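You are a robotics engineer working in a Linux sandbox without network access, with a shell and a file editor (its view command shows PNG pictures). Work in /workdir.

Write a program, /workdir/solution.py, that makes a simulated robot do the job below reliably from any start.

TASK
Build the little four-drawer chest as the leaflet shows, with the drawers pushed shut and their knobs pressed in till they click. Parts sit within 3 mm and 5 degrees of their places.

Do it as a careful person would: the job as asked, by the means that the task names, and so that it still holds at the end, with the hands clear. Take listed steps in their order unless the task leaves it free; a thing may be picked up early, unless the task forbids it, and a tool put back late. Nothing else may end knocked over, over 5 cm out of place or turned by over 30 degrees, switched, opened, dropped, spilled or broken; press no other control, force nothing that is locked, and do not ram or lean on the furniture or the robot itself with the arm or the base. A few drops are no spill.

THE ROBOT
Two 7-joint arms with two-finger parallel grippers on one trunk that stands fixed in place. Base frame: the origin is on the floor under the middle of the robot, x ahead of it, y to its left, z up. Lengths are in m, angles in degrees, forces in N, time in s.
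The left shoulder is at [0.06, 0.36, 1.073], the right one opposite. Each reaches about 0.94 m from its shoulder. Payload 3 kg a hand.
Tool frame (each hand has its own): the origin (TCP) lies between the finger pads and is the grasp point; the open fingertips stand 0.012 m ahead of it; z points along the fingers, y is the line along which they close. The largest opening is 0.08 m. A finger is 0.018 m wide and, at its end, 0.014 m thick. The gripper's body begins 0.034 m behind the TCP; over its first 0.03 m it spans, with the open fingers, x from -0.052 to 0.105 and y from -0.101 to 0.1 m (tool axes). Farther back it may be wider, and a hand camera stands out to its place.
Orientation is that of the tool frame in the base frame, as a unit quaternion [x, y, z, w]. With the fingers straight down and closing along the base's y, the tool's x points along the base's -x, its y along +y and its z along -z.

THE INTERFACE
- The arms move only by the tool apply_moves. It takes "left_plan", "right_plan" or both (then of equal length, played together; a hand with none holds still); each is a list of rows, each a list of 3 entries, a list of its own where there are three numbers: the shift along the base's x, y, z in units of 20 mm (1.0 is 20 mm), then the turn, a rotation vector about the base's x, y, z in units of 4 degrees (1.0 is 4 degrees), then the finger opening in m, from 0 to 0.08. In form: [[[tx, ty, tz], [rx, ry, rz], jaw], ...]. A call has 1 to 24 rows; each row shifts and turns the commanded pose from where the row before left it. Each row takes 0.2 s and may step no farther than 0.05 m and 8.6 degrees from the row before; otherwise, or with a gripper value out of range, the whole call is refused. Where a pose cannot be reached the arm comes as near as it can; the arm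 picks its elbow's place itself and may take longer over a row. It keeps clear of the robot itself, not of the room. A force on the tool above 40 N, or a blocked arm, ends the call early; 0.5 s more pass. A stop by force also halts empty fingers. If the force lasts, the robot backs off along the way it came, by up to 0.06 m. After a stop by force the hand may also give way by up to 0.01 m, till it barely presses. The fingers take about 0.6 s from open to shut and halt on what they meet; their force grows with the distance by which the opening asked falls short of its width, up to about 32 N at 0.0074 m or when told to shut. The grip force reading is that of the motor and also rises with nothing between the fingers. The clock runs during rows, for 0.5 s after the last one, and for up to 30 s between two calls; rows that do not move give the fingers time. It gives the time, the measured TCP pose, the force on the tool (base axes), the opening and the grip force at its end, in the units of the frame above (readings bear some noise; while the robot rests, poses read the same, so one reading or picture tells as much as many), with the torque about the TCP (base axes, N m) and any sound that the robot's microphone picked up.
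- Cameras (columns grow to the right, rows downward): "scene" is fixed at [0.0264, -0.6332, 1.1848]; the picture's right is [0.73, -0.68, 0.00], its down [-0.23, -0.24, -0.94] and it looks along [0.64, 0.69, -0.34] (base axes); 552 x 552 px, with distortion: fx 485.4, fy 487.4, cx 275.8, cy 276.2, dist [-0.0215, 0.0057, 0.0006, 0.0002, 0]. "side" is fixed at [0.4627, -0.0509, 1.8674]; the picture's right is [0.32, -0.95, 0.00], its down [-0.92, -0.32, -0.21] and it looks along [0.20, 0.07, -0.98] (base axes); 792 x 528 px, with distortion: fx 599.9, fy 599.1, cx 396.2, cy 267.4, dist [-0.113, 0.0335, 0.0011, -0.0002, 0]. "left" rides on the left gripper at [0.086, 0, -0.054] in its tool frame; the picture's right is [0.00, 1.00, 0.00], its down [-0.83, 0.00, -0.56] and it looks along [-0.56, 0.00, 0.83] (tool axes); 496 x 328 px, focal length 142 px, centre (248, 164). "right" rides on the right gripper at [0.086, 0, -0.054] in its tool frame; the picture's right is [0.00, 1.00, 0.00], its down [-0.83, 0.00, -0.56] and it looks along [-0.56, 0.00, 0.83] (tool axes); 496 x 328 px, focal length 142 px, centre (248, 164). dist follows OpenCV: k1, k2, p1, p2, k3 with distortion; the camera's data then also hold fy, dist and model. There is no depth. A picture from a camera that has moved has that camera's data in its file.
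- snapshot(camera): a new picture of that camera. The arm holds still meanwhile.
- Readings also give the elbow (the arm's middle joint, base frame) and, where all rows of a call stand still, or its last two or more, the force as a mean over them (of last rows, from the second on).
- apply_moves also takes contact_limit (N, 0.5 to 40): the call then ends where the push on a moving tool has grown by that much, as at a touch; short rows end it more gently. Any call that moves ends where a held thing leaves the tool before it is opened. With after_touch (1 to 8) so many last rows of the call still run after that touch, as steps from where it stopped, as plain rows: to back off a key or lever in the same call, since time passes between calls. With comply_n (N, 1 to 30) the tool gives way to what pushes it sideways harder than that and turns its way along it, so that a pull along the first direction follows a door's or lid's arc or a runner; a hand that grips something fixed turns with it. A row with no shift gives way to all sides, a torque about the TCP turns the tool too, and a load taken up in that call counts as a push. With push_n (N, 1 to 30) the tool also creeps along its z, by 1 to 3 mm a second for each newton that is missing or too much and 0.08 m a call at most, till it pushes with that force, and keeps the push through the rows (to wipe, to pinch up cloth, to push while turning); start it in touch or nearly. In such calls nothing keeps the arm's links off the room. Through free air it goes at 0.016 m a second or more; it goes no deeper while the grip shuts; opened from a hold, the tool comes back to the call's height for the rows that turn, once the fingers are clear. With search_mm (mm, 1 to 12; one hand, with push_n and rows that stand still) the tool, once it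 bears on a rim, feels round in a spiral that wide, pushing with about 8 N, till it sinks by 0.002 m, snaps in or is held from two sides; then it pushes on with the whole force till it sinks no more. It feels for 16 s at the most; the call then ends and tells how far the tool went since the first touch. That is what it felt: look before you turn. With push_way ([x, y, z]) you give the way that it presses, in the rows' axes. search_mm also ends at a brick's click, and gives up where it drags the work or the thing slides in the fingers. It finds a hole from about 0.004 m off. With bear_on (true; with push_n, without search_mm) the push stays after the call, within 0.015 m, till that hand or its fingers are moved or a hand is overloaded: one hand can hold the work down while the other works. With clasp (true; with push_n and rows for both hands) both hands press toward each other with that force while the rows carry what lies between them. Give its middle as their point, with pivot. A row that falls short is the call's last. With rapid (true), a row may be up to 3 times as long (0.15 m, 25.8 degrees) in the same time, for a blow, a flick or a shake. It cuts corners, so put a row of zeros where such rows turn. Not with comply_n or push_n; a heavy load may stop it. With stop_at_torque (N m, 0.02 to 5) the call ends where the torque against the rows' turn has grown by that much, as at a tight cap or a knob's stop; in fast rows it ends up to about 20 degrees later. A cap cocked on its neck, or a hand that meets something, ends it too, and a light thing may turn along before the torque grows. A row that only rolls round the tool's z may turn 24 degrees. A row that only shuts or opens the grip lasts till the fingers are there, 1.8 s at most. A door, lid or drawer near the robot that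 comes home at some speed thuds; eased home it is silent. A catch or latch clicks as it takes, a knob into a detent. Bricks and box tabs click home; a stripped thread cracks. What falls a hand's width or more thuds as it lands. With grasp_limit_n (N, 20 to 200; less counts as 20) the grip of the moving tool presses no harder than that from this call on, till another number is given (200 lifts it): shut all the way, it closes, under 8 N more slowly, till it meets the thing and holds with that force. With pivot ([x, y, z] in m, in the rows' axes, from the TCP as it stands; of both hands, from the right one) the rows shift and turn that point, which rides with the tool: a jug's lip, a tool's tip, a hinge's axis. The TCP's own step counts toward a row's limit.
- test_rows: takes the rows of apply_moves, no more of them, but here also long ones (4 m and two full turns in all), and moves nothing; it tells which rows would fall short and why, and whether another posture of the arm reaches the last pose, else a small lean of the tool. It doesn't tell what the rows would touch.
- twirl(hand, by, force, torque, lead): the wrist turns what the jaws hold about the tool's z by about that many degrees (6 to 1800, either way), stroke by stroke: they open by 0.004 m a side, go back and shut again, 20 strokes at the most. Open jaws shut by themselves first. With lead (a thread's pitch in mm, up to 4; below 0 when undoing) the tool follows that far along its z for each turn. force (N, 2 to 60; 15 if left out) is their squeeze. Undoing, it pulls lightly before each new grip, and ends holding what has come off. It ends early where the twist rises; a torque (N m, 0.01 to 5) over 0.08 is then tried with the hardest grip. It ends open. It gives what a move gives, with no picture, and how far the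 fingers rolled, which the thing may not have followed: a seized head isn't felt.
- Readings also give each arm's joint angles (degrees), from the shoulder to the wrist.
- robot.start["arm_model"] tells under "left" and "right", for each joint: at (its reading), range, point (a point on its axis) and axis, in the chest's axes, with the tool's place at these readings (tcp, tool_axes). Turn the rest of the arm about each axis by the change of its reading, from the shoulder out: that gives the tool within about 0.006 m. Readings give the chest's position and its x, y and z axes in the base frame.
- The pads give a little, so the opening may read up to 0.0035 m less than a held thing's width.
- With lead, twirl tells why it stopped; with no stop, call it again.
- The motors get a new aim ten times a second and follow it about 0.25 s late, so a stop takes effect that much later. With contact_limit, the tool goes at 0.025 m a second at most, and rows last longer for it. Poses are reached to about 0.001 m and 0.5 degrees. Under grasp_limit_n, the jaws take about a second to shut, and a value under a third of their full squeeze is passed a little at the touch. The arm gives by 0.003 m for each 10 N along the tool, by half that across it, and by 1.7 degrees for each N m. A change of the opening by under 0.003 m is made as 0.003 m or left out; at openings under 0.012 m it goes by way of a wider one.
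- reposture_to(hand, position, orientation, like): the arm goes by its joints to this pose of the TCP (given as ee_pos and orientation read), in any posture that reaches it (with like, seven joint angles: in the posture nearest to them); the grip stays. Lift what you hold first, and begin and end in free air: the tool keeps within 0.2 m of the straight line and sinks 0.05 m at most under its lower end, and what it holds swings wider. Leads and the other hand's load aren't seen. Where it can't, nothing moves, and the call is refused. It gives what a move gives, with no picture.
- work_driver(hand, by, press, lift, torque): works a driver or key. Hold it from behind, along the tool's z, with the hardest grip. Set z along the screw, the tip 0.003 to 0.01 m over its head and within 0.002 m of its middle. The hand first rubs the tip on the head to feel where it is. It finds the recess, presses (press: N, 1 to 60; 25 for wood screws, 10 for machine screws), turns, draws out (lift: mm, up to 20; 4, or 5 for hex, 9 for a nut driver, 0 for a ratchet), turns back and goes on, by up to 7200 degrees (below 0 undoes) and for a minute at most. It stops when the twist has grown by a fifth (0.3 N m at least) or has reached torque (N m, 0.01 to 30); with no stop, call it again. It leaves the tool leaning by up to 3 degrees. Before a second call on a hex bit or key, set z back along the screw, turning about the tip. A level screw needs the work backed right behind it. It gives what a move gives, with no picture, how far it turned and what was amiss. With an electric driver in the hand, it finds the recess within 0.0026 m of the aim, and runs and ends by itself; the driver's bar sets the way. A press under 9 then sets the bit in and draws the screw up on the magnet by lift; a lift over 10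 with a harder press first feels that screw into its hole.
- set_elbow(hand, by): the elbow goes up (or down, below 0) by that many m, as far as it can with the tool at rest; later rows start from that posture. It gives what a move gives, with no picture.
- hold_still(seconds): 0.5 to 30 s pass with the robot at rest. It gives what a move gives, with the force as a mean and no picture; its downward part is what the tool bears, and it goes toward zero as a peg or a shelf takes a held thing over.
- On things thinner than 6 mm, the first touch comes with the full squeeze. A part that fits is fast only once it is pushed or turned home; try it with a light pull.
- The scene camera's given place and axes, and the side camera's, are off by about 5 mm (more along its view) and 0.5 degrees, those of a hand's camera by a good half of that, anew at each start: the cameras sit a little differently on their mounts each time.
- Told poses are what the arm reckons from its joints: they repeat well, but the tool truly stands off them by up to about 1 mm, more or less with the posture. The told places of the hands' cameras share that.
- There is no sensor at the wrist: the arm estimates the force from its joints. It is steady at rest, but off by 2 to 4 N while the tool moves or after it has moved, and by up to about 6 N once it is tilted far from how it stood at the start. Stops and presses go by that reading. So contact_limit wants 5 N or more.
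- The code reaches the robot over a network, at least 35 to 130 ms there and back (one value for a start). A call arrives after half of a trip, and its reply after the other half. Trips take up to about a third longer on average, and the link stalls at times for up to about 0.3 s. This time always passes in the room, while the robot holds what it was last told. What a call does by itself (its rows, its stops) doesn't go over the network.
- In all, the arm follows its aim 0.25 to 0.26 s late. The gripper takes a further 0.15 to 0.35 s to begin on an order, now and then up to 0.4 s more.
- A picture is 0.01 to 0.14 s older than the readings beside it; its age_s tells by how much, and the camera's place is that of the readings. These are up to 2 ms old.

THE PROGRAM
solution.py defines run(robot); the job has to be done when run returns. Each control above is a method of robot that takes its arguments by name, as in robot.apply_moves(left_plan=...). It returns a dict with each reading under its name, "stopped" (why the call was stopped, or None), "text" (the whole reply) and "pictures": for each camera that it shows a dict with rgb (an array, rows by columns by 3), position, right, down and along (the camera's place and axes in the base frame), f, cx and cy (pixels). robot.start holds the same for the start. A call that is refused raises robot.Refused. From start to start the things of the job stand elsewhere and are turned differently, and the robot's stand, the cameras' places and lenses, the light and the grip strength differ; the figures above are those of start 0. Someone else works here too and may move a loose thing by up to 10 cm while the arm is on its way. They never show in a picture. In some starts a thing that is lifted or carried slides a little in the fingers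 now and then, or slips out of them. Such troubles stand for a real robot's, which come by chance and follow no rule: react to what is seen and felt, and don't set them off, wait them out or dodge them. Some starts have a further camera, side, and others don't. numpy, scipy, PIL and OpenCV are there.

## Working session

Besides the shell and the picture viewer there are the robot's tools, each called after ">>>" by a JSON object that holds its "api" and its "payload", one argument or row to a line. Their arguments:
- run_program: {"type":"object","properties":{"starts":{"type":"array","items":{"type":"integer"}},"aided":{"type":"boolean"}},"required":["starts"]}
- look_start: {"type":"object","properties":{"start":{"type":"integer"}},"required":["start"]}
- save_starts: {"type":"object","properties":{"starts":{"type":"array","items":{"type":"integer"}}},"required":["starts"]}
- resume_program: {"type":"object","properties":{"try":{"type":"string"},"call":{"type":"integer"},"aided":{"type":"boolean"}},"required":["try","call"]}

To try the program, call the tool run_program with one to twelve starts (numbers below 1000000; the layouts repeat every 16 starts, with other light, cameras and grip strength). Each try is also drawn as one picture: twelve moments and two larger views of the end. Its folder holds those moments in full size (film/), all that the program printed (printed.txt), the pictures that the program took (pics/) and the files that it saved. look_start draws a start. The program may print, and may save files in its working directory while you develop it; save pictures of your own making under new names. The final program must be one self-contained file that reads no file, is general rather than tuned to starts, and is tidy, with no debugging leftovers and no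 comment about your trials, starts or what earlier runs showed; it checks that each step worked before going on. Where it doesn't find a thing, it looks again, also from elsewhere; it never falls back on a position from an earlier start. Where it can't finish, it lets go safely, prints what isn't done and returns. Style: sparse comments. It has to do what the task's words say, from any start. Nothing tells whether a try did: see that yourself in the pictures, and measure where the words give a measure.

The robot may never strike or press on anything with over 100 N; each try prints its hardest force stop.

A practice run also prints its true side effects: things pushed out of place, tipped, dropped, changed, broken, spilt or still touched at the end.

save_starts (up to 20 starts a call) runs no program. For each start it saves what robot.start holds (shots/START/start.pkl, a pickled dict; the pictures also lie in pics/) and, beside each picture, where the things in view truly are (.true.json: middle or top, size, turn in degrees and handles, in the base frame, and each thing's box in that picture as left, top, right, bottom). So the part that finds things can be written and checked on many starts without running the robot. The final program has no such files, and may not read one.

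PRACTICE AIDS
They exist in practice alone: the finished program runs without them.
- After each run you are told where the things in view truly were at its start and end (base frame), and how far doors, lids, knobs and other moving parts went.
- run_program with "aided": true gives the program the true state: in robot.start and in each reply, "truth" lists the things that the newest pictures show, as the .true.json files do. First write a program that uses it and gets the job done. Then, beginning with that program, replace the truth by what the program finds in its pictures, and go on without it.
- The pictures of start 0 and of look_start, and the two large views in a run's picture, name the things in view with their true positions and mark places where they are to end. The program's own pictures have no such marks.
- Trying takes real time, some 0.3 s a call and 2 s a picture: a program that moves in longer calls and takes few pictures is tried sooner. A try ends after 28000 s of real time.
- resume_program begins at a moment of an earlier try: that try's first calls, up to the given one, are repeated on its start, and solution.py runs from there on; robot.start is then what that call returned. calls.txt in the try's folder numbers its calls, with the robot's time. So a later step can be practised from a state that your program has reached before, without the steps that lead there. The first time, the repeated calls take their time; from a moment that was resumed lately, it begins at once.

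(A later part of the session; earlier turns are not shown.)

```bash
cd /workdir; export OMP_NUM_THREADS=1; grep -n "passed its" -A2 -B3 runs/075_start93/trace.txt | cut -c1-330; grep -l "passed its" runs/0[4-7]*/trace.txt; grep -B12 -A6 TROUBLE runs/075_start97/trace.txt | cut -c1-190;  grep -A25 -m1 "TROUBLE no way" runs/075_start96/trace.txt | cut -c1-140
```

```text
247-# sight v70 dowel m0.83 [ 746.3 -130.6  749.7] r[ 0.  0. -0.] TRUE[ 0.7 -0.4 -0.7]
248-456.6 r apply n1  [ 746.6 -130.4  795.8] r[-180.     0.   179.9] F[ 0.6  0.3 -0.6] w0.0241  @e[35, -27, 120] q[16, 52, 3, 81, -4, 47, 20] M[-0.01, 0.23, 0.07]
249-458.2 r apply n5 {'contact_limit': 6} [ 746.6 -130.6  771.8] r[-179.9    0.   179.9] F[-0.5  0.7 -0.5] w0.0241  @e[35, -27, 119] q[16, 54, 3, 80, -4, 46, 21] M[0.0, -0.01, 0.08]
250:459.3 r apply n1  [ 746.6 -130.7  771.6] r[-179.9    0.   179.9] F[-0.4  0.8 -0.8] w0.0078 stopped in row 1 (right hand): the force on the tool passed its limit at 40 N (the readings are from after the stop); the commanded pose is now the measured one @e[35, -27, 119] q[16, 54, 3, 80, -4, 45, 21] M[-0.03, 0.04, 0.06]
251-460.6 r apply n2  [ 746.4 -130.8  771.5] r[-179.9   -0.1  179.9] F[-1.   0.2 -0.5] w0.0078  @e[35, -27, 119] q[16, 54, 3, 80, -4, 46, 21] M[-0.04, 0.02, 0.05]
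252-462.3 r apply n5  [ 746.5 -130.7  783.9] r[-180.    -0.1  179.9] F[-1.   0.9 -2.4] w0.0078  @e[35, -27, 120] q[16, 53, 3, 81, -4, 46, 20] M[-0.19, 0.07, -0.01]
runs/060_start68/trace.txt
runs/075_start93/trace.txt
# test r n4  (row 2: the arm would meet the robot's body; short by 0.008 m and 0.0 degrees; 
# test r n4  (row 4: the arm would meet the robot's body; short by 0.004 m and 0.0 degrees; 
# test r n4  (row 2: the arm would meet the robot's body; short by 0.011 m and 0.0 degrees; 
# test r n3  (row 2: the arm would meet the robot's body; short by 0.007 m and 0.0 degrees; 
# test r n4  (row 2: the arm would meet the robot's body; short by 0.008 m and 0.0 degrees; 
# test r n4  (row 4: the arm would meet the robot's body; short by 0.004 m and 0.0 degrees; 
# test r n4  (row 2: the arm would meet the robot's body; short by 0.011 m and 0.0 degrees; 
# test r n3  (row 2: the arm would meet the robot's body; short by 0.007 m and 0.0 degrees; 
# test r n4  (row 2: the arm would meet the robot's body; short by 0.008 m and 0.0 degrees; 
# test r n4  (row 4: the arm would meet the robot's body; short by 0.004 m and 0.0 degrees; 
# test r n4  (row 2: the arm would meet the robot's body; short by 0.011 m and 0.0 degrees; 
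# noroute r [ 355.7 -488.6  813.6] r[-180.   -47.   -44.6]
# TROUBLE the right hand did not get to its place
938.2 r set_e n0 {'hand': 'right', 'by': 0.25} [ 360.5 -507.2  813.1] r[180.  -47.2 -44.6] F[-2.1 -0.2  2.3] w0.0300 right hand out of reach, approached as far as the arm can: row 1 @e[7, -5
# noroute r [ 379.  -602.  1059.7] r[180.  -47.2 -44.6]
# noroute r [ 307.8 -607.3 1089.7] r[180.  -47.2 -44.6]
# noroute r [ 334.2 -557.3 1021.4] r[180.  -47.2 -44.6]
941.6 r apply n5  [ 408.2 -529.7  900. ] r[-171.3  -59.7  -51.7] F[-3.2  0.1  2.3] w0.0300  @e[0, -52, 135] q[42, -33, -77, 171, -152, 53, -38] M[0.04, 0.13, 0.08]
943.2 r set_e n0 {'hand': 'right', 'by': 0.25} [ 408.  -530.2  899.7] r[-171.3  -59.7  -51.7] F[-3.   1.1  2.6] w0.0300 right hand out of reach, approached as far as the arm can: row 1 @e[6,
# TROUBLE no way to take a dowel
369.1 l apply n20  [642.7 187.  899.5] r[179.9  10.1 120. ] F[0.2 0.3 1.9] w0.0794  @e[25, 33, 134] q[5, 21, 11, 120, 6, 32, -50] M[0.04, 0.
372.3 l apply n12  [642.  186.7 899.3] r[179.8  10.1 179.9] F[-1.3  0.  -0.1] w0.0794  @e[23, 29, 134] q[24, 20, -7, 122, -2, 28, 19] M[0.0,
376.3 l apply n16  [642.  187.3 948.8] r[-179.7   10.1 -119.6] F[-0.6  0.3  0.1] w0.0794  @e[22, 28, 135] q[35, 18, -17, 115, -7, 45, 84] M[
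# TROUBLE no way to take a dowel
385.7 l apply n24  [642.1 185.9 899.9] r[179.8  10.  120.3] F[ 1.3 -0.4  1.4] w0.0794  @e[24, 32, 134] q[11, 21, 4, 120, 10, 32, -52] M[0.13
386.4 l apply n1  [642.  186.1 899.7] r[179.9  10.  120.3] F[ 1.  -0.4  1.5] w0.0794  @e[24, 32, 134] q[11, 21, 4, 120, 10, 32, -52] M[0.14,
389.7 l apply n12  [642.3 185.7 900.2] r[ 179.7   10.  -179.8] F[-0.1  1.4  0.1] w0.0794  @e[23, 28, 134] q[30, 20, -13, 122, 2, 29, 17] M[-
393.7 l apply n16  [641.6 186.2 949.7] r[-179.9   10.  -120.1] F[-0.4  0.1  0.3] w0.0794  @e[21, 27, 135] q[41, 19, -23, 115, -4, 46, 81] M[
# TROUBLE no way to take a dowel
403.1 l apply n24  [641.5 186.1 899.1] r[179.8  10.1 120.3] F[0.7 1.6 1.3] w0.0794  @e[24, 31, 134] q[17, 21, -1, 120, 14, 32, -55] M[-0.16,
406.4 l apply n12  [641.9 185.8 900. ] r[-179.9   10.  -180. ] F[ 1.   1.  -0.9] w0.0794  @e[23, 27, 134] q[35, 21, -18, 122, 7, 29, 13] M[-
410.4 l apply n16  [641.9 185.6 949.8] r[-179.9    9.9 -119.8] F[-1.  -0.3 -0.5] w0.0794  @e[21, 26, 134] q[49, 20, -32, 115, 1, 46, 78] M[0
419.2 l apply n24  [642.1 220.2 936.9] r[179.9  36.3  89.6] F[1.7 0.  0.2] w0.0238  @e[24, 36, 135] q[-3, 19, 10, 117, 45, 50, -116] M[0.15,
420.8 l apply n5  [642.  220.3 825.1] r[-180.    36.3   89.8] F[0.4 1.1 0.7] w0.0238  @e[30, 35, 130] q[-2, 32, 9, 115, 51, 42, -126] M[0.14
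422.4 l apply n5  [641.5 202.7 800.3] r[-180.    36.3   89.8] F[ 1.3 -1.9  0.8] w0.0238  @e[31, 35, 128] q[-1, 35, 11, 114, 53, 39, -127] M[
426.1 l apply n15  [642.  203.1 830.6] r[144.5   5.9   8. ] F[ 1.8 -0.3  0.7] w0.0238  @e[30, 38, 130] q[-11, 33, 21, 116, 44, 37, -200] M[0
429.9 l apply n15  [641.9 202.5 800.3] r[180.   35.7  90.2] F[ 0.4 -1.6 -0.1] w0.0238  @e[31, 35, 128] q[0, 35, 10, 114, 53, 38, -127] M[0.1
# sight v65 dowel m0.68 [644.5 187.3 748.7] r[-0. -0.  0.] TRUE[-2.5 -1.3  0.3]
430.8 l apply n1  [645.3 198.  795.2] r[179.9  35.6  90.1] F[-0.1  0.1  0.1] w0.0238  @e[31, 34, 128] q[0, 36, 10, 113, 53, 38, -126] M[0.06
432.2 l apply n4 {'contact_limit': 6} [644.9 187.4 779.9] r[180.   35.7  90.2] F[ 0.7 -0.3 -0.8] w0.0238  @e[32, 34, 127] q[1, 39, 11, 112, 
433.5 l apply n1  [644.9 187.2 779.8] r[180.   35.7  90.2] F[ 1.1 -0.2 -1.1] w0.0070  @e[32, 34, 127] q[1, 39, 11, 112, 54, 36, -127] M[0.13
434.5 l apply n2  [644.9 187.2 779.8] r[180.   35.7  90.2] F[ 1.1 -0.1 -1.1] w0.0070  @e[32, 34, 127] q[1, 39, 11, 112, 54, 36, -127] M[0.13
436.1 l apply n5  [644.5 187.2 791.4] r[180.   35.7  90.2] F[ 2.3 -0.5  0. ] w0.0070  @e[31, 34, 128] q[1, 37, 11, 113, 53, 37, -126] M[0.15
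439.1 l apply n12  [698.7 258.7 797.7] r[180.   35.8  90.2] F[ 0.1 -0.8 -0.7] w0.0070  @e[33, 37, 125] q[-4, 42, 7, 102, 46, 46, -124] M[0.1
# held v66 dowel m0.50 off [ 0.1  0.1 -0.1] r[ 0.  0. -0.] TRUE[ 0.5 -2.5  0.9]
```

```bash
cd /workdir && ls && wc -l src/* && ls runs | tail -5
```

```text
build.py
collect1.py
devlib.py
dv.py
e1.py
e2.py
e3.py
e4.py
e5.py
e6.py
e7.py
e8.py
ed.py
f1.py
f10.py
f11.py
f2.py
f3.py
f4.py
f5.py
f6.py
f7.py
f8.py
f9.py
fl.py
g1.py
g10.py
g11.py
g12.py
g13.py
g14.py
g15.py
g16.py
g17.py
g18.py
g19.py
g2.py
g20.py
g21.py
g22.py
g3.py
g4.py
g5.py
g6.py
g7.py
g8.py
g9.py
h1.py
h2.py
h3.py
h4.py
lib.py
m1.py
mall.sh
mk.sh
mock.py
mont.py
msweep.py
mv.py
pics
pv.py
q1.py
q10.py
q11.py
q12.py
q13.py
q14.py
q15.py
q16.py
q2.py
q3.py
q4.py
q5.py
q6.py
q7.py
q8.py
q9.py
r1.py
r2.py
r3.py
r4.py
r5.py
r6.py
rlib.py
runs
shots
solution.py
solution_062.py.txt
src
src_030
src_040
src_043
src_044
src_045
src_046
src_047
src_051
src_060
src_061
src_062
src_071
start0
t1.py
t10.py
t11.py
t12.py
t13.py
t2.py
t3.py
t4.py
t5.py
t6.py
t7.py
t8.py
t9.py
tab.py
tab2.py
tv.py
u1.py
u10.py
u11.py
u12.py
u13.py
u14.py
u15.py
u2.py
u3.py
u4.py
u5.py
u6.py
u7.py
u8.py
u9.py
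v
w1.py
w10.py
w11.py
w12.py
w2.py
w3.py
w4.py
w5.py
w6.py
w7.py
w8.py
w9.py
way.pkl
x0.py
x1.py
x2.py
x3.py
x4.py
xr.py
    77 src/a_base.py
   132 src/b_shapes.py
    27 src/c_parts.py
   273 src/d_vision.py
   191 src/d_visionb.py
    52 src/e_kin.py
   198 src/f_arm.py
   273 src/g_world.py
   209 src/h_mover.py
   145 src/i_seer.py
   405 src/j_handler.py
   385 src/k_job.py
  2367 total
075_start95
075_start96
075_start97
075_start98
075_start99
```

```bash
cd /workdir && cat src/a_base.py src/c_parts.py src/j_handler.py
```

```text
"""Builds the four-drawer chest. Parts are found by fitting their edges to the hand cameras' pictures."""
import copy
import functools
import itertools
import re
from collections import namedtuple

import cv2
import numpy as np
from scipy import fft, linalg, ndimage
from scipy.spatial import cKDTree
from scipy.spatial.transform import Rotation

MM = 0.001
UP = np.array([0.0, 0.0, 1.0])
HANDS = ("left", "right")


# ---------------------------------------------------------------- frames

def frame(p=(0, 0, 0), R=None):
    T = np.eye(4)
    T[:3, 3] = p
    if R is not None:
        T[:3, :3] = R
    return T


def mm(x, y, z):
    return frame(np.array([x, y, z]) * MM)


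def turn(axis, degrees):
    return frame(R=Rotation.from_euler(axis, degrees, degrees=True).as_matrix())


def inv(T):
    return frame(-T[:3, :3].T @ T[:3, 3], T[:3, :3].T)


def move(T, points):
    return np.asarray(points) @ T[:3, :3].T + T[:3, 3]


def shifted(T, d):
    return frame(d) @ T


def nudged(T, step):
    """T shifted by step[:3] and turned about its own origin by step[3:], in its parent's axes."""
    return frame(T[:3, 3] + step[:3], Rotation.from_rotvec(step[3:]).as_matrix() @ T[:3, :3])


def between(A, B):
    return np.r_[B[:3, 3] - A[:3, 3], Rotation.from_matrix(B[:3, :3] @ A[:3, :3].T).as_rotvec()]


def apart(A, B):
    d = between(A, B)
    return np.linalg.norm(d[:3]), np.degrees(np.linalg.norm(d[3:]))


def yaw_of(T):
    return np.degrees(np.arctan2(T[1, 0], T[0, 0]))


def upright(T):
    return T[2, 2] > 0.997


def flat(x, y, z, yaw):
    return frame((x, y, z)) @ turn("z", yaw)


def unit(v):
    return v / np.maximum(np.linalg.norm(v, axis=-1, keepdims=True), 1e-12)


# Parts in their own axes: x to the right as seen from the chest's front, y to the back, z up from the foot.
PITCH = 67.3
SLOT_WALLS = [(6.25, PITCH - 6.25, -50.25, 56.25, 14, 22), (PITCH + 6.25, 92, -50.25, 56.25, 14, 22)]
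PLINTH = Shape([(-92, 92, -72, 72, 0, 14), (-92, 92, -72, -50.25, 14, 22), (-92, 92, 56.25, 72, 14, 22),
                (-6.25, 6.25, 43.25, 56.25, 14, 22)] + SLOT_WALLS + mirrored(SLOT_WALLS))
SIDE_BOXES = [(-6, 6, -53, 41, 0, 104), (-6, 1, 41, 47.6, 0, 104), (-6, 6, 47.6, 53, 0, 104), (6, 12, -50, 40, 54, 59)]
LEFT_SIDE = Shape(SIDE_BOXES, holes=[(2, (0, -3, 104), 4.25)])
RIGHT_SIDE = Shape(mirrored(SIDE_BOXES), holes=[(2, (0, -3, 104), 4.25)])
MIDDLE = Shape([(-6, 6, -46.5, 46.5, 0, 104), (-12, 12, -43.5, 46.5, 54, 59)])
BACK = Shape([(-65.5, 65.5, -3, 3, 0, 95.5)])
DOWEL = Shape(rods=[(2, (0, 0, 15), 4, 13.9), (2, (0, 0, 15), 2.9, 15)])
DOWEL_HOLE = Shape(holes=[(2, (0, 0, 14.1), 4.25)], wires=[((x, -35, 14.1), (x, 35, 14.1)) for x in (-6, 6)])
TOP = Shape([(-86, 86, -60, 60, 0, 14)], rods=[(0, (0, 0, 31), 7, 39)],
            holes=[(2, (-PITCH, 0, 14), 4.25), (2, (PITCH, 0, 14), 4.25)])
DRAWER_WALL = [(22.5, 27, -37.5, 46.5, 0, 43.5)]
DRAWER = Shape([(-27, 27, -46.5, -37.5, 0, 43.5), (-22.5, 22.5, 42, 46.5, 0, 40.5), (-22.5, 22.5, -37.5, 42, 0, 4)]
               + DRAWER_WALL + mirrored(DRAWER_WALL), holes=[(1, (0, -46.5, 22), 3)])
KNOB = Shape(rods=[(1, (0, -6.7, 0), 9, 6), (1, (0, 2.3, 0), 5, 3), (1, (0, 9, 0), 3, 3.7)])
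KNOB_CORE = np.mgrid[-5:6:2.5, -11:3:2.5, 0:1].reshape(3, -1).T * MM

RAILS = [(x + a, x + b, -123, -44, 9, 21) for x in (-99, -34, 31.5) for a, b in ((-12, -6.5), (6.5, 12))]
RACK = Shape([(-144, 145, -155, 155, 0, 9), (94, 130, 30, 130, 9, 21), (98, 103, -115, -25, 9, 35.5),
              (109.6, 114.6, -115, -25, 9, 35.5)] + RAILS, step=4)
BOARD = Shape([(-138, 138, -123.5, 123.5, 0, 9)], step=4)
BENCH = Shape([(-25, 600, -650, 650, -40, 0)], step=8)
COLUMNS = (-109.5, -36.5, 36.5, 109.5)


# ---------------------------------------------------------------- picking up and putting down

# The tool's pose in the part's frame, the opening to come with, the width read when it is held,
# and how far off the middle the open fingers come down.
Grip = namedtuple("Grip", "pose jaw width aside", defaults=[0])
Carry = namedtuple("Carry", "part grip way risk")
FRONT_TILT = 47


def grips(point, headings, tilts, jaw, width, flip=False):
    return [Grip(tool_at(np.array(point) * MM, heading, tilt, flip), jaw * MM, width * MM)
            for tilt in tilts for heading in headings]


def fingertip(T, jaw=0.0):
    """The lowest point of the fingers, or the middle of their lowest edge."""
    x, y = -np.sign(T[2, :2]) * (np.abs(T[2, :2]) > 0.1)
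    return move(T, (0.009 * x, (0.0145 + jaw / 2) * y, 0.0124))


def on_tips(T, jaw=0.0):
    """The tool pose that has the lowest point of its fingers where T has its origin."""
    return shifted(T, T[:3, 3] - fingertip(T, jaw))


def pinch(point, side, heading, tilt, flip, width):
    """The fingers' very tips on a narrow thing, coming from one side along the part's x."""
    tool = mm(*point) @ turn("y", 90 * side) @ on_tips(tool_at((0, 0, 0), heading, tilt, flip))
    return Grip(tool, (width + 14) * MM, width * MM)


PANEL_GRIPS = grips((0, 0, 90), (90, -90), (0, 15, 28), 32, 12)
BACK_GRIPS = [grip for x in (-34, 34) for grip in grips((x, 0, 87.5), (0, 180), (0, 12), 22, 6)]
# A dowel has to lie along the whole pad, or it tilts when it is pressed. By its head it can only be moved aside.
DOWEL_GRIPS = [grip._replace(pose=grip.pose @ mm(x, 0, 0)) for tilt, x in ((0, 0), (20, 0), (0, 4), (0, -4), (36, 0))
               for grip in grips((0, 0, 22), range(0, 360, 30), (tilt,), 24, 7)]
HEAD_GRIPS = [grip._replace(pose=raised(grip.pose, 9 * MM)) for grip in DOWEL_GRIPS]
TOP_GRIPS = grips((0, 0, 33), (0, 180), (0, 20, 35), 40, 14)
DRAWER_GRIPS = [grip._replace(aside=aside * MM) for jaw, aside in ((59, 0), (59, 1.2), (59, -1.2), (57, 0))
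                for grip in grips((0, -43.5, 41), (90,), (FRONT_TILT,), jaw, 54, True)]
KNOB_GRIPS = grips((0, -11, 11), (90,), (FRONT_TILT,), 30, 16.5, True)
SHIFTING_GRIPS = {DOWEL: DOWEL_GRIPS + HEAD_GRIPS,
                  DRAWER: grips((0, -42, 44), (0, 180), (0, 15), 26, 9),
                  KNOB: grips((0, -6.7, 8.5), (90, -90), (0,), 30, 16.5) + grips((0, 0, 8), (0, 180), (0, 15), 38, 25.4)
                  + grips((0, -6.7, 10.5), (90, -90), (20,), 30, 16.5)}
# A lying panel is lifted by one end of its rib; the other hand then takes it by the other end of its top edge.
RIB_GRIPS = [pinch((7.1 * side, -30 * end, 56.5), side, 90 * end, tilt, flip, 5)
             for tilt in (12, 0, 28) for flip in (False, True) for end in (1, -1) for side in (1, -1)]
END_GRIPS = [grip for flip in (False, True) for end in (1, -1)
             for grip in grips((0, -25 * end, 90), (90 * end,), (15, 28), 32, 12, flip)]
# Offsets in mm at which a held part feels for its opening: along the finger pads, and across them.
PECKS = [(0, 0), (1.6, 0), (-1.6, 0), (0, 1.3), (0, -1.3), (3.2, 0), (-3.2, 0), (4.8, 0), (-4.8, 0)]


def backed(T, height):
    """The tool drawn back along its fingers till it is so much higher."""
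    return shifted(T, T[:3, 2] * height / T[2, 2])


def taking(part, grip):
    return part.pose @ grip.pose @ frame((0, grip.aside, 0))


def safest_first(options):
    """Puts off the options with little room for the fingers, and even more those that have failed before."""
    later = []
    for option in options:
        if option[2].risk:
            later.append(option)
        else:
            yield option
    yield from sorted(later, key=lambda option: option[2].risk)


def lifted(take):
    """Where the tool takes a thing first: up, and a hand that leans far also back, from under what overhangs it."""
    return backed(raised(take, 0.012), 0.03 * (take[2, 2] > -0.72))


def leaning(corner, roll, pitch):
    """A panel's lean that makes one corner of its foot the lowest point."""
    side, end = np.sign(corner[:2])
    return frame(corner) @ turn("y", side * roll) @ turn("x", -end * pitch) @ frame(-corner)


def misfit(shape, T, seat):
    """How far the lower part of a shape is from its seat, as a share of what is allowed."""
    points = shape.points[shape.points[:, 2] < 0.02]
    return np.abs((move(T, points) - move(seat, points)) / (0.003, 0.003, 0.0025)).max()


class Handler(Seer):
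    def __init__(self, robot):
        super().__init__(robot)
        self.misses = []

    def carries(self, parts, grips, ref, way):
        """Options for taking one of the parts along the way, a list of its poses in the frame of ref."""
        for part, grip in itertools.product(parts, grips):
            take, put = taking(part, grip), [ref.pose @ X @ grip.pose for X in way]
            top = max(take[2, 3] + part.shape.high[2] + 0.03, put[0][2, 3])
            across = [at_height(lifted(take), top), at_height(put[0], top)]
            poses = [backed(take, 0.045), take, lifted(take), *across, *put]
            fetching = sampled([take, poses[0], raised(poses[0], 0.08), *poses[:4]], 0.015, 9)
            for arm in self.nearest_arms(take, put[-1]):
                things, others = self.obstacles(arm), self.obstacles(arm, part)
                if (arm is not self.steadying and in_range(arm, poses) and clear(fetching, grip.jaw, things)
                        and clear(sampled(poses[4:], 0.015, 9), grip.jaw, others)):
                    tight = part.shape is DOWEL and not clear(fetching[:4], grip.jaw, others, 3 * MM)
                    failed = sum(apart(take, T)[0] < 2 * MM and abs(take[:3, 1] @ T[:3, 1]) > 0.99 for T in self.misses)
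                    yield arm, poses, Carry(part, grip, way, tight + 2 * failed)

    def fetch(self, options):
        """Picks up the part of the first option that works; returns the arm and the way for it, or None."""
        option = self.choose(safest_first(options))
        if option:
            arm, _, carry = option
            self.grasp(arm, carry.part, carry.grip)
            return arm, carry.way

    def approach(self, arm, part, grip):
        """Brings the open fingers to just over the part, as the hand's camera sees it."""
        take, planned = functools.partial(taking, part, grip), part.pose
        hover = move(part.pose, part.shape.points)[:, 2].max() - take()[2, 3] + 0.022
        arm.jaw = grip.jaw
        self.travel(arm, backed(take(), max(hover + 0.02, 0.045)))
        if part.shape is DOWEL:
            self.sight_dowel(arm, part, backed(take(), hover))
            return arm.go(backed(take(), hover - 0.006), pace=0.02)
        sideways = self.side_views(arm, part) if part.shape is BACK else []  # it is taken edge on
        for _ in range(4):
            moved = self.sight(arm.look(), part, earlier=sideways)
            if np.any(np.greater(apart(planned, part.pose), (0.012, 8))):
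                raise Trouble(f"the {part.name} has been moved")
            if moved < 1.5 * MM and arm.pose[2, 3] < take()[2, 3] + hover + 0.01:
                break
            arm.go(backed(take(), hover), pace=0.02)

    def grasp(self, arm, part, grip):
        self.approach(arm, part, grip)
        take = taking(part, grip)
        if arm.feel(between(arm.aim, take)[:3]) and arm.pose[2, 3] > take[2, 3] + 2.5 * MM:
            self.misses.append(take)
            raise Trouble(f"the fingers met something on their way to the {part.name}", part)
        for tries_left in (1, 0):
            arm.grip(0)
            arm.rest()
            excess = arm.width - grip.width
            if abs(excess) < 3 * MM:
                break
            arm.grip(grip.jaw)
            if excess < 0 or not tries_left:
                self.misses.append(take)
                raise Trouble(f"the fingers missed the {part.name}", part)
            arm.shift(UP * 2 * MM)  # they may have shut on its holder
        arm.grip_used, arm.held, part.origin = grip, part, part.pose
        offset = (inv(arm.pose) @ take)[:3, 3] * (1, 0, 1)
        part.pose = part.gripped = shifted(inv(grip.pose), offset)
        part.hand = arm.hand
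        if arm.other.held:
            giver, arm.other.held = arm.other, None
            giver.grip(giver.grip_used.jaw)
            giver.shift(-giver.pose[:3, 2] * 0.1)
        taken = arm.aim
        arm.go(raised(taken, 0.012), lifted(taken), pace=0.008)

    def release(self, arm, away):
        part, arm.held = arm.held, None
        part.pose, part.hand = arm.pose @ part.pose, None
        arm.grip(arm.grip_used.jaw)
        arm.rest(1)
        arm.shift(away, 0.01)

    def tool_for(self, arm, pose):
        return pose @ inv(arm.held.pose)

    def short(self, arm, pose, way):
        """How far the held part still has to go along the way to get to a pose."""
        return between(arm.pose @ arm.held.pose, pose)[:3] @ way

    def advance(self, arm, pose, limit=6):
        """Moves the held part to a pose, by the hand's true lean, unless it touches something first."""
        reached = frame(arm.aim[:3, 3], arm.pose[:3, :3]) @ arm.held.pose
        return arm.feel(between(reached, pose)[:3], limit)

    def observe(self, arm, ref):
        """Measures the held part and the chest in one picture."""
        view, chest = arm.look(), self.world.chest
        if arm.held.shape is BACK:
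            self.back_has_shifted(arm)
        self.sight_held(view, arm.held)
        if arm.held.shape is DRAWER and (arm.grip_used.pose @ arm.held.pose)[2, 3] < -6 * MM:
            raise Trouble("the drawer has slid to the fingertips")
        if arm.held is not self.world.top and self.sight(view, chest, 0.4) > 0.012:  # the top hides it
            raise Trouble("the chest has been moved")
        if ref is not chest:
            ref.pose, play = chest.pose @ ref.seat, 1.5 if ref.shape is DOWEL_HOLE else 0.7  # a side panel may lean
            fit([view], {ref: sigmas(play, 0.7, 0, 0, 0, 0.5, chest.pose[:3, :3])}, self.world.scene, (2, 1.2))

    def align(self, arm, ref, X, standoff=None):
        """Brings the held part to X in the frame of ref, as the hand's camera sees the two."""
        for look in range(4):
            self.observe(arm, ref)
            goal = self.tool_for(arm, ref.pose @ X)
            off, angle = apart(arm.aim, goal)
            if look and off < MM and angle < 0.4:
                break
            if standoff is not None and (off > 4 * MM or angle > 2):
                arm.go(self.tool_for(arm, ref.pose @ standoff), pace=0.008)
            arm.go(goal, pace=0.008)

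    def enter(self, arm, goal, way, depth, sunk, firm=True):
        """Gets the held part to sink so far into an opening of this depth before the goal; feels for it if need be."""
        aside, start = arm.pose[:3, 1], depth + 0.003
        across, inside = unit(np.cross(aside, way)), depth - sunk
        for a, b in PECKS:
            offset = (a * across + b * aside) * MM
            if not self.advance(arm, shifted(goal, offset - way * start)):
                self.advance(arm, shifted(goal, offset - way * max(depth - 0.022, -0.004)))
            if firm and self.short(arm, goal, way) > inside:
                arm.press(way, 9, 3)
            if self.short(arm, goal, way) < inside:
                arm.held.pose = arm.held.gripped = shifted(arm.held.pose, -offset @ arm.pose[:3, :3])
                return True
            start = self.short(arm, goal, way) + 0.003
            arm.shift(-way * 0.01)  # half of it only takes the push off
        if firm:
            self.advance(arm, shifted(goal, -way * inside))
            arm.press(way, 9, 2, search_mm=3)
        return self.short(arm, goal, way) < inside

    def seen_in(self, arm, seat):
        self.observe(arm, self.world.chest)
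        return misfit(arm.held.shape, arm.pose @ arm.held.pose, self.world.chest.pose @ seat) < 1

    def into_slot(self, arm, seat, corner):
        """Dips a corner of the leaning panel into its slot, slides it to the slot's end and side, and rights it."""
        goal, (side, end) = self.world.chest.pose @ seat, np.sign(corner[:2])
        stages = [(-2, -2.5, 5, 1.5), (-2, 1, 5, 1.5), (-2, 2, 5, 0), (1.5, 2, 5, 0), (2.5, 2, 0, 0)]
        poses = [goal @ mm(side * x, end * y, 7) @ leaning(corner, roll, pitch) for x, y, roll, pitch in stages]
        arm.go(self.tool_for(arm, raised(poses[0], 0.008)), pace=0.008)
        self.advance(arm, raised(poses[0], -0.005), 5)
        tools = sampled([self.tool_for(arm, T) for T in poses], 0.002, 1)
        arm.play([between(A, B) for A, B in zip(tools, tools[1:])], push_n=6, push_way=[0, 0, -1])
        arm.press(-UP, 12, 3)
        return abs(self.short(arm, goal, -UP)) < 1.8 * MM or self.seen_in(arm, seat)

    def into_grooves(self, arm, seat):
        """Slides the back down without force. With a corner beside its groove it swings in the fingers."""
        goal = self.world.chest.pose @ seat
        if self.enter(arm, goal, -UP, 0.096, 0.014, firm=False) and not self.back_has_shifted(arm):
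            arm.feel(-UP * (self.short(arm, goal, -UP) + 0.004), 9)
        if self.short(arm, goal, -UP) < 0.014:
            arm.press(-UP, 12, 3)
            return True

    def onto_dowels(self, arm, seat):
        """A top that is on its dowels is not lifted again, as that would lift the sides too."""
        goal = self.world.chest.pose @ seat
        entered = self.enter(arm, goal, -UP, 0.016, 0.004)
        if entered and self.short(arm, goal, -UP) > 2 * MM:
            arm.feel(-UP * (self.short(arm, goal, -UP) + 0.004), 12)
        arm.press(-UP, 12, 3)
        return self.short(arm, goal, -UP) < 0.012 or self.seen_in(arm, seat)

    def into_hole(self, arm, goal, depth):
        """Sinks the held dowel into its hole, feeling round for it if need be. One that has slid down touches early."""
        if not self.advance(arm, raised(goal, depth + 0.003)):
            self.advance(arm, raised(goal, 0.006))
        rim = max(depth, self.short(arm, goal, -UP))
        for force, options in ((12, {}), (9, {"search_mm": 3}), (15, {})):
            if self.short(arm, goal, -UP) > rim - 0.005:
                arm.press(-UP, force, 3, **options)
        return self.short(arm, goal, -UP) < rim - 0.0035

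    def lower(self, arm, seat, depth, insert):
        """Brings the held part over its seat on the chest, which it enters so far above it, and has it inserted."""
        part, chest = arm.held, self.world.chest
        above = raised(seat, depth + 0.018)
        self.travel(arm, self.tool_for(arm, chest.pose @ above))
        for _ in range(3):
            self.align(arm, chest, raised(seat, depth + 0.01))
            goal = chest.pose @ seat
            if insert(arm, seat):
                return self.leave_seated(arm, seat, goal, self.short(arm, goal, -UP) > 2 * MM)
            arm.shift(UP * (depth + 0.017 - self.short(arm, goal, -UP)), 0.006)
        raise Trouble(f"the {part.name} does not go into its seat", chest)

    def leave_seated(self, arm, seat, goal, high):
        part = arm.held
        self.release(arm, UP * 0.043)
        if high:
            self.tamp(arm, part, goal)
        self.world.attach(part, seat)
        self.sight(arm.look(), self.world.chest, 0.35)

    def tamp(self, arm, part, goal):
        """Pushes a part down to the goal with the shut fingertips, which also feel whether it is there."""
        head = move(goal, (0, 0, part.shape.high[2]))

        def proud():
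            return fingertip(arm.pose)[2] - head[2]

        arm.grip(0)
        self.try_travel(arm, tool_at(head + UP * (0.04 + max(0, between(goal, part.pose)[2])), yaw_of(arm.aim) + 180))
        arm.go(shifted(arm.aim, (head - fingertip(arm.aim)) * (1, 1, 0)), pace=0.015)
        arm.feel(-UP * (proud() + 0.003))
        arm.press(-UP, 12, 5)
        if proud() > 1.2 * MM:
            arm.press(-UP, 30, 8, bear_on=True)
            for _ in range(15):
                before = proud()
                arm.call("hold_still", seconds=6)
                if before - proud() < 0.2 * MM:
                    break
        left = proud()
        arm.shift(UP * 0.048, 0.008)
        if abs(left) > 5 * MM:
            raise Trouble(f"the {part.name} is not in its seat", part)
        if left > 3 * MM:
            print(f"The {part.name} stands {left / MM:.0f} mm proud of its place.")

    def set_down(self, arm, pose, height=0.018):
        """Sets the held part down by feel, from so high over its place."""
        part = arm.held
        self.travel(arm, self.tool_for(arm, raised(pose, height)))
        self.sight_held(arm.look(), part)
        arm.go(self.tool_for(arm, raised(pose, height)), pace=0.008)
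        arm.feel(-UP * (height + 0.008), 5)
        self.release(arm, -arm.pose[:3, 2] * 0.04)
        part.pose = pose
        self.sight(arm.look(), part)

    def put_back(self, arm):
        """Returns what the hand holds to where it was taken, else sets it down on what is below."""
        part = arm.held
        for alone, height in itertools.product((False, True), (0.06, 0.03, 0.09)):
            if alone:
                self.leave_chest()
            if self.route(arm, self.tool_for(arm, raised(part.origin, height))):
                return self.set_down(arm, part.origin, height)
        arm.feel(-UP * (move(arm.pose @ part.pose, part.shape.points)[:, 2].min() - self.world.level + 0.005), 5)
        self.release(arm, UP * 0.04)
        raise Trouble(f"the {part.name} could not be put back", part)

    def let_go(self, arm):
        """Frees the hand of what it holds, or draws it back from what it is close to."""
        if arm.held:
            self.put_back(arm)
        elif arm is not self.steadying and not clear([arm.pose], arm.width, self.obstacles(arm), 0.004):
            arm.shift(-arm.pose[:3, 2] * 0.04, 0.01)

    def relocate(self, part, places):
        """Sets the part down at the first of the places that an arm can take it to."""
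        bench = self.world.bench
        for T in places:
            way = [inv(bench.pose) @ X for X in (raised(T, 0.015), T)]
            taken = self.fetch(self.carries([part], SHIFTING_GRIPS[part.shape], bench, way))
            if taken:
                self.set_down(taken[0], T)
                return True

    def receipts(self, giver, tool, pose, part, ways):
        """Options for the other hand to take a panel at this pose, off the giver's tool, along one of the ways."""
        for grip, way in ways:
            take = pose @ grip.pose
            poses = [backed(take, 0.065), take] + [self.world.chest.pose @ X @ grip.pose for X in way]
            if take[2, 2] < -0.4 and clear(sampled(poses[:2], 0.02, 9), grip.jaw, [hand_at(tool, 0.02)], 0.008):
                yield giver.other, poses, Carry(part, grip, way, 0)

    def offers(self, part, ways):
        """Options for lifting a panel by its rib to where the other hand can take it."""
        bench, y = self.world.bench, self.world.gap_middle(0.1)[0]
        for yaw, lean, grip, hand in itertools.product((0, 35, -35, 70, -70), (45, 60), RIB_GRIPS, (1, -1)):
            side = np.sign(grip.pose[0, 3])
            X = flat(0.08, y, 0.17, 90 * hand * side + yaw) @ turn("y", -side * lean)
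            ribbed = np.isclose((side * part.shape.points[:, 0]).max(), 12 * MM)
            for arm, poses, carry in self.carries([part] * int(ribbed), [grip], bench, [X]):
                onward = self.receipts(arm, poses[-1], bench.pose @ X, part, ways)
                if arm.hand == HANDS[hand < 0] and any(self.postures(taker, way) for taker, way, _ in onward):
                    yield arm, poses, carry

    def hand_over(self, part, ways):
        """Gets a lying panel into a hand by its top edge; returns what fetch does."""
        taken = self.fetch(self.offers(part, ways))
        if not taken:
            return None
        giver, (X,) = taken
        self.travel(giver, self.tool_for(giver, self.world.bench.pose @ X))
        self.sight_held(giver.look(), part)
        held, origin = part.pose, part.origin
        part.pose, part.hand, self.steadying = giver.pose @ held, None, giver
        try:
            taken = self.fetch(self.receipts(giver, giver.pose, part.pose, part, ways))
        finally:
            self.steadying = None
            part.origin = origin if giver.held else part.holder.pose @ part.home
            if giver.held:
                part.pose, part.hand = held, giver.hand
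        if not taken:
            raise Trouble(f"the other hand cannot take the {part.name}")
        self.retire(giver)
        return taken
```

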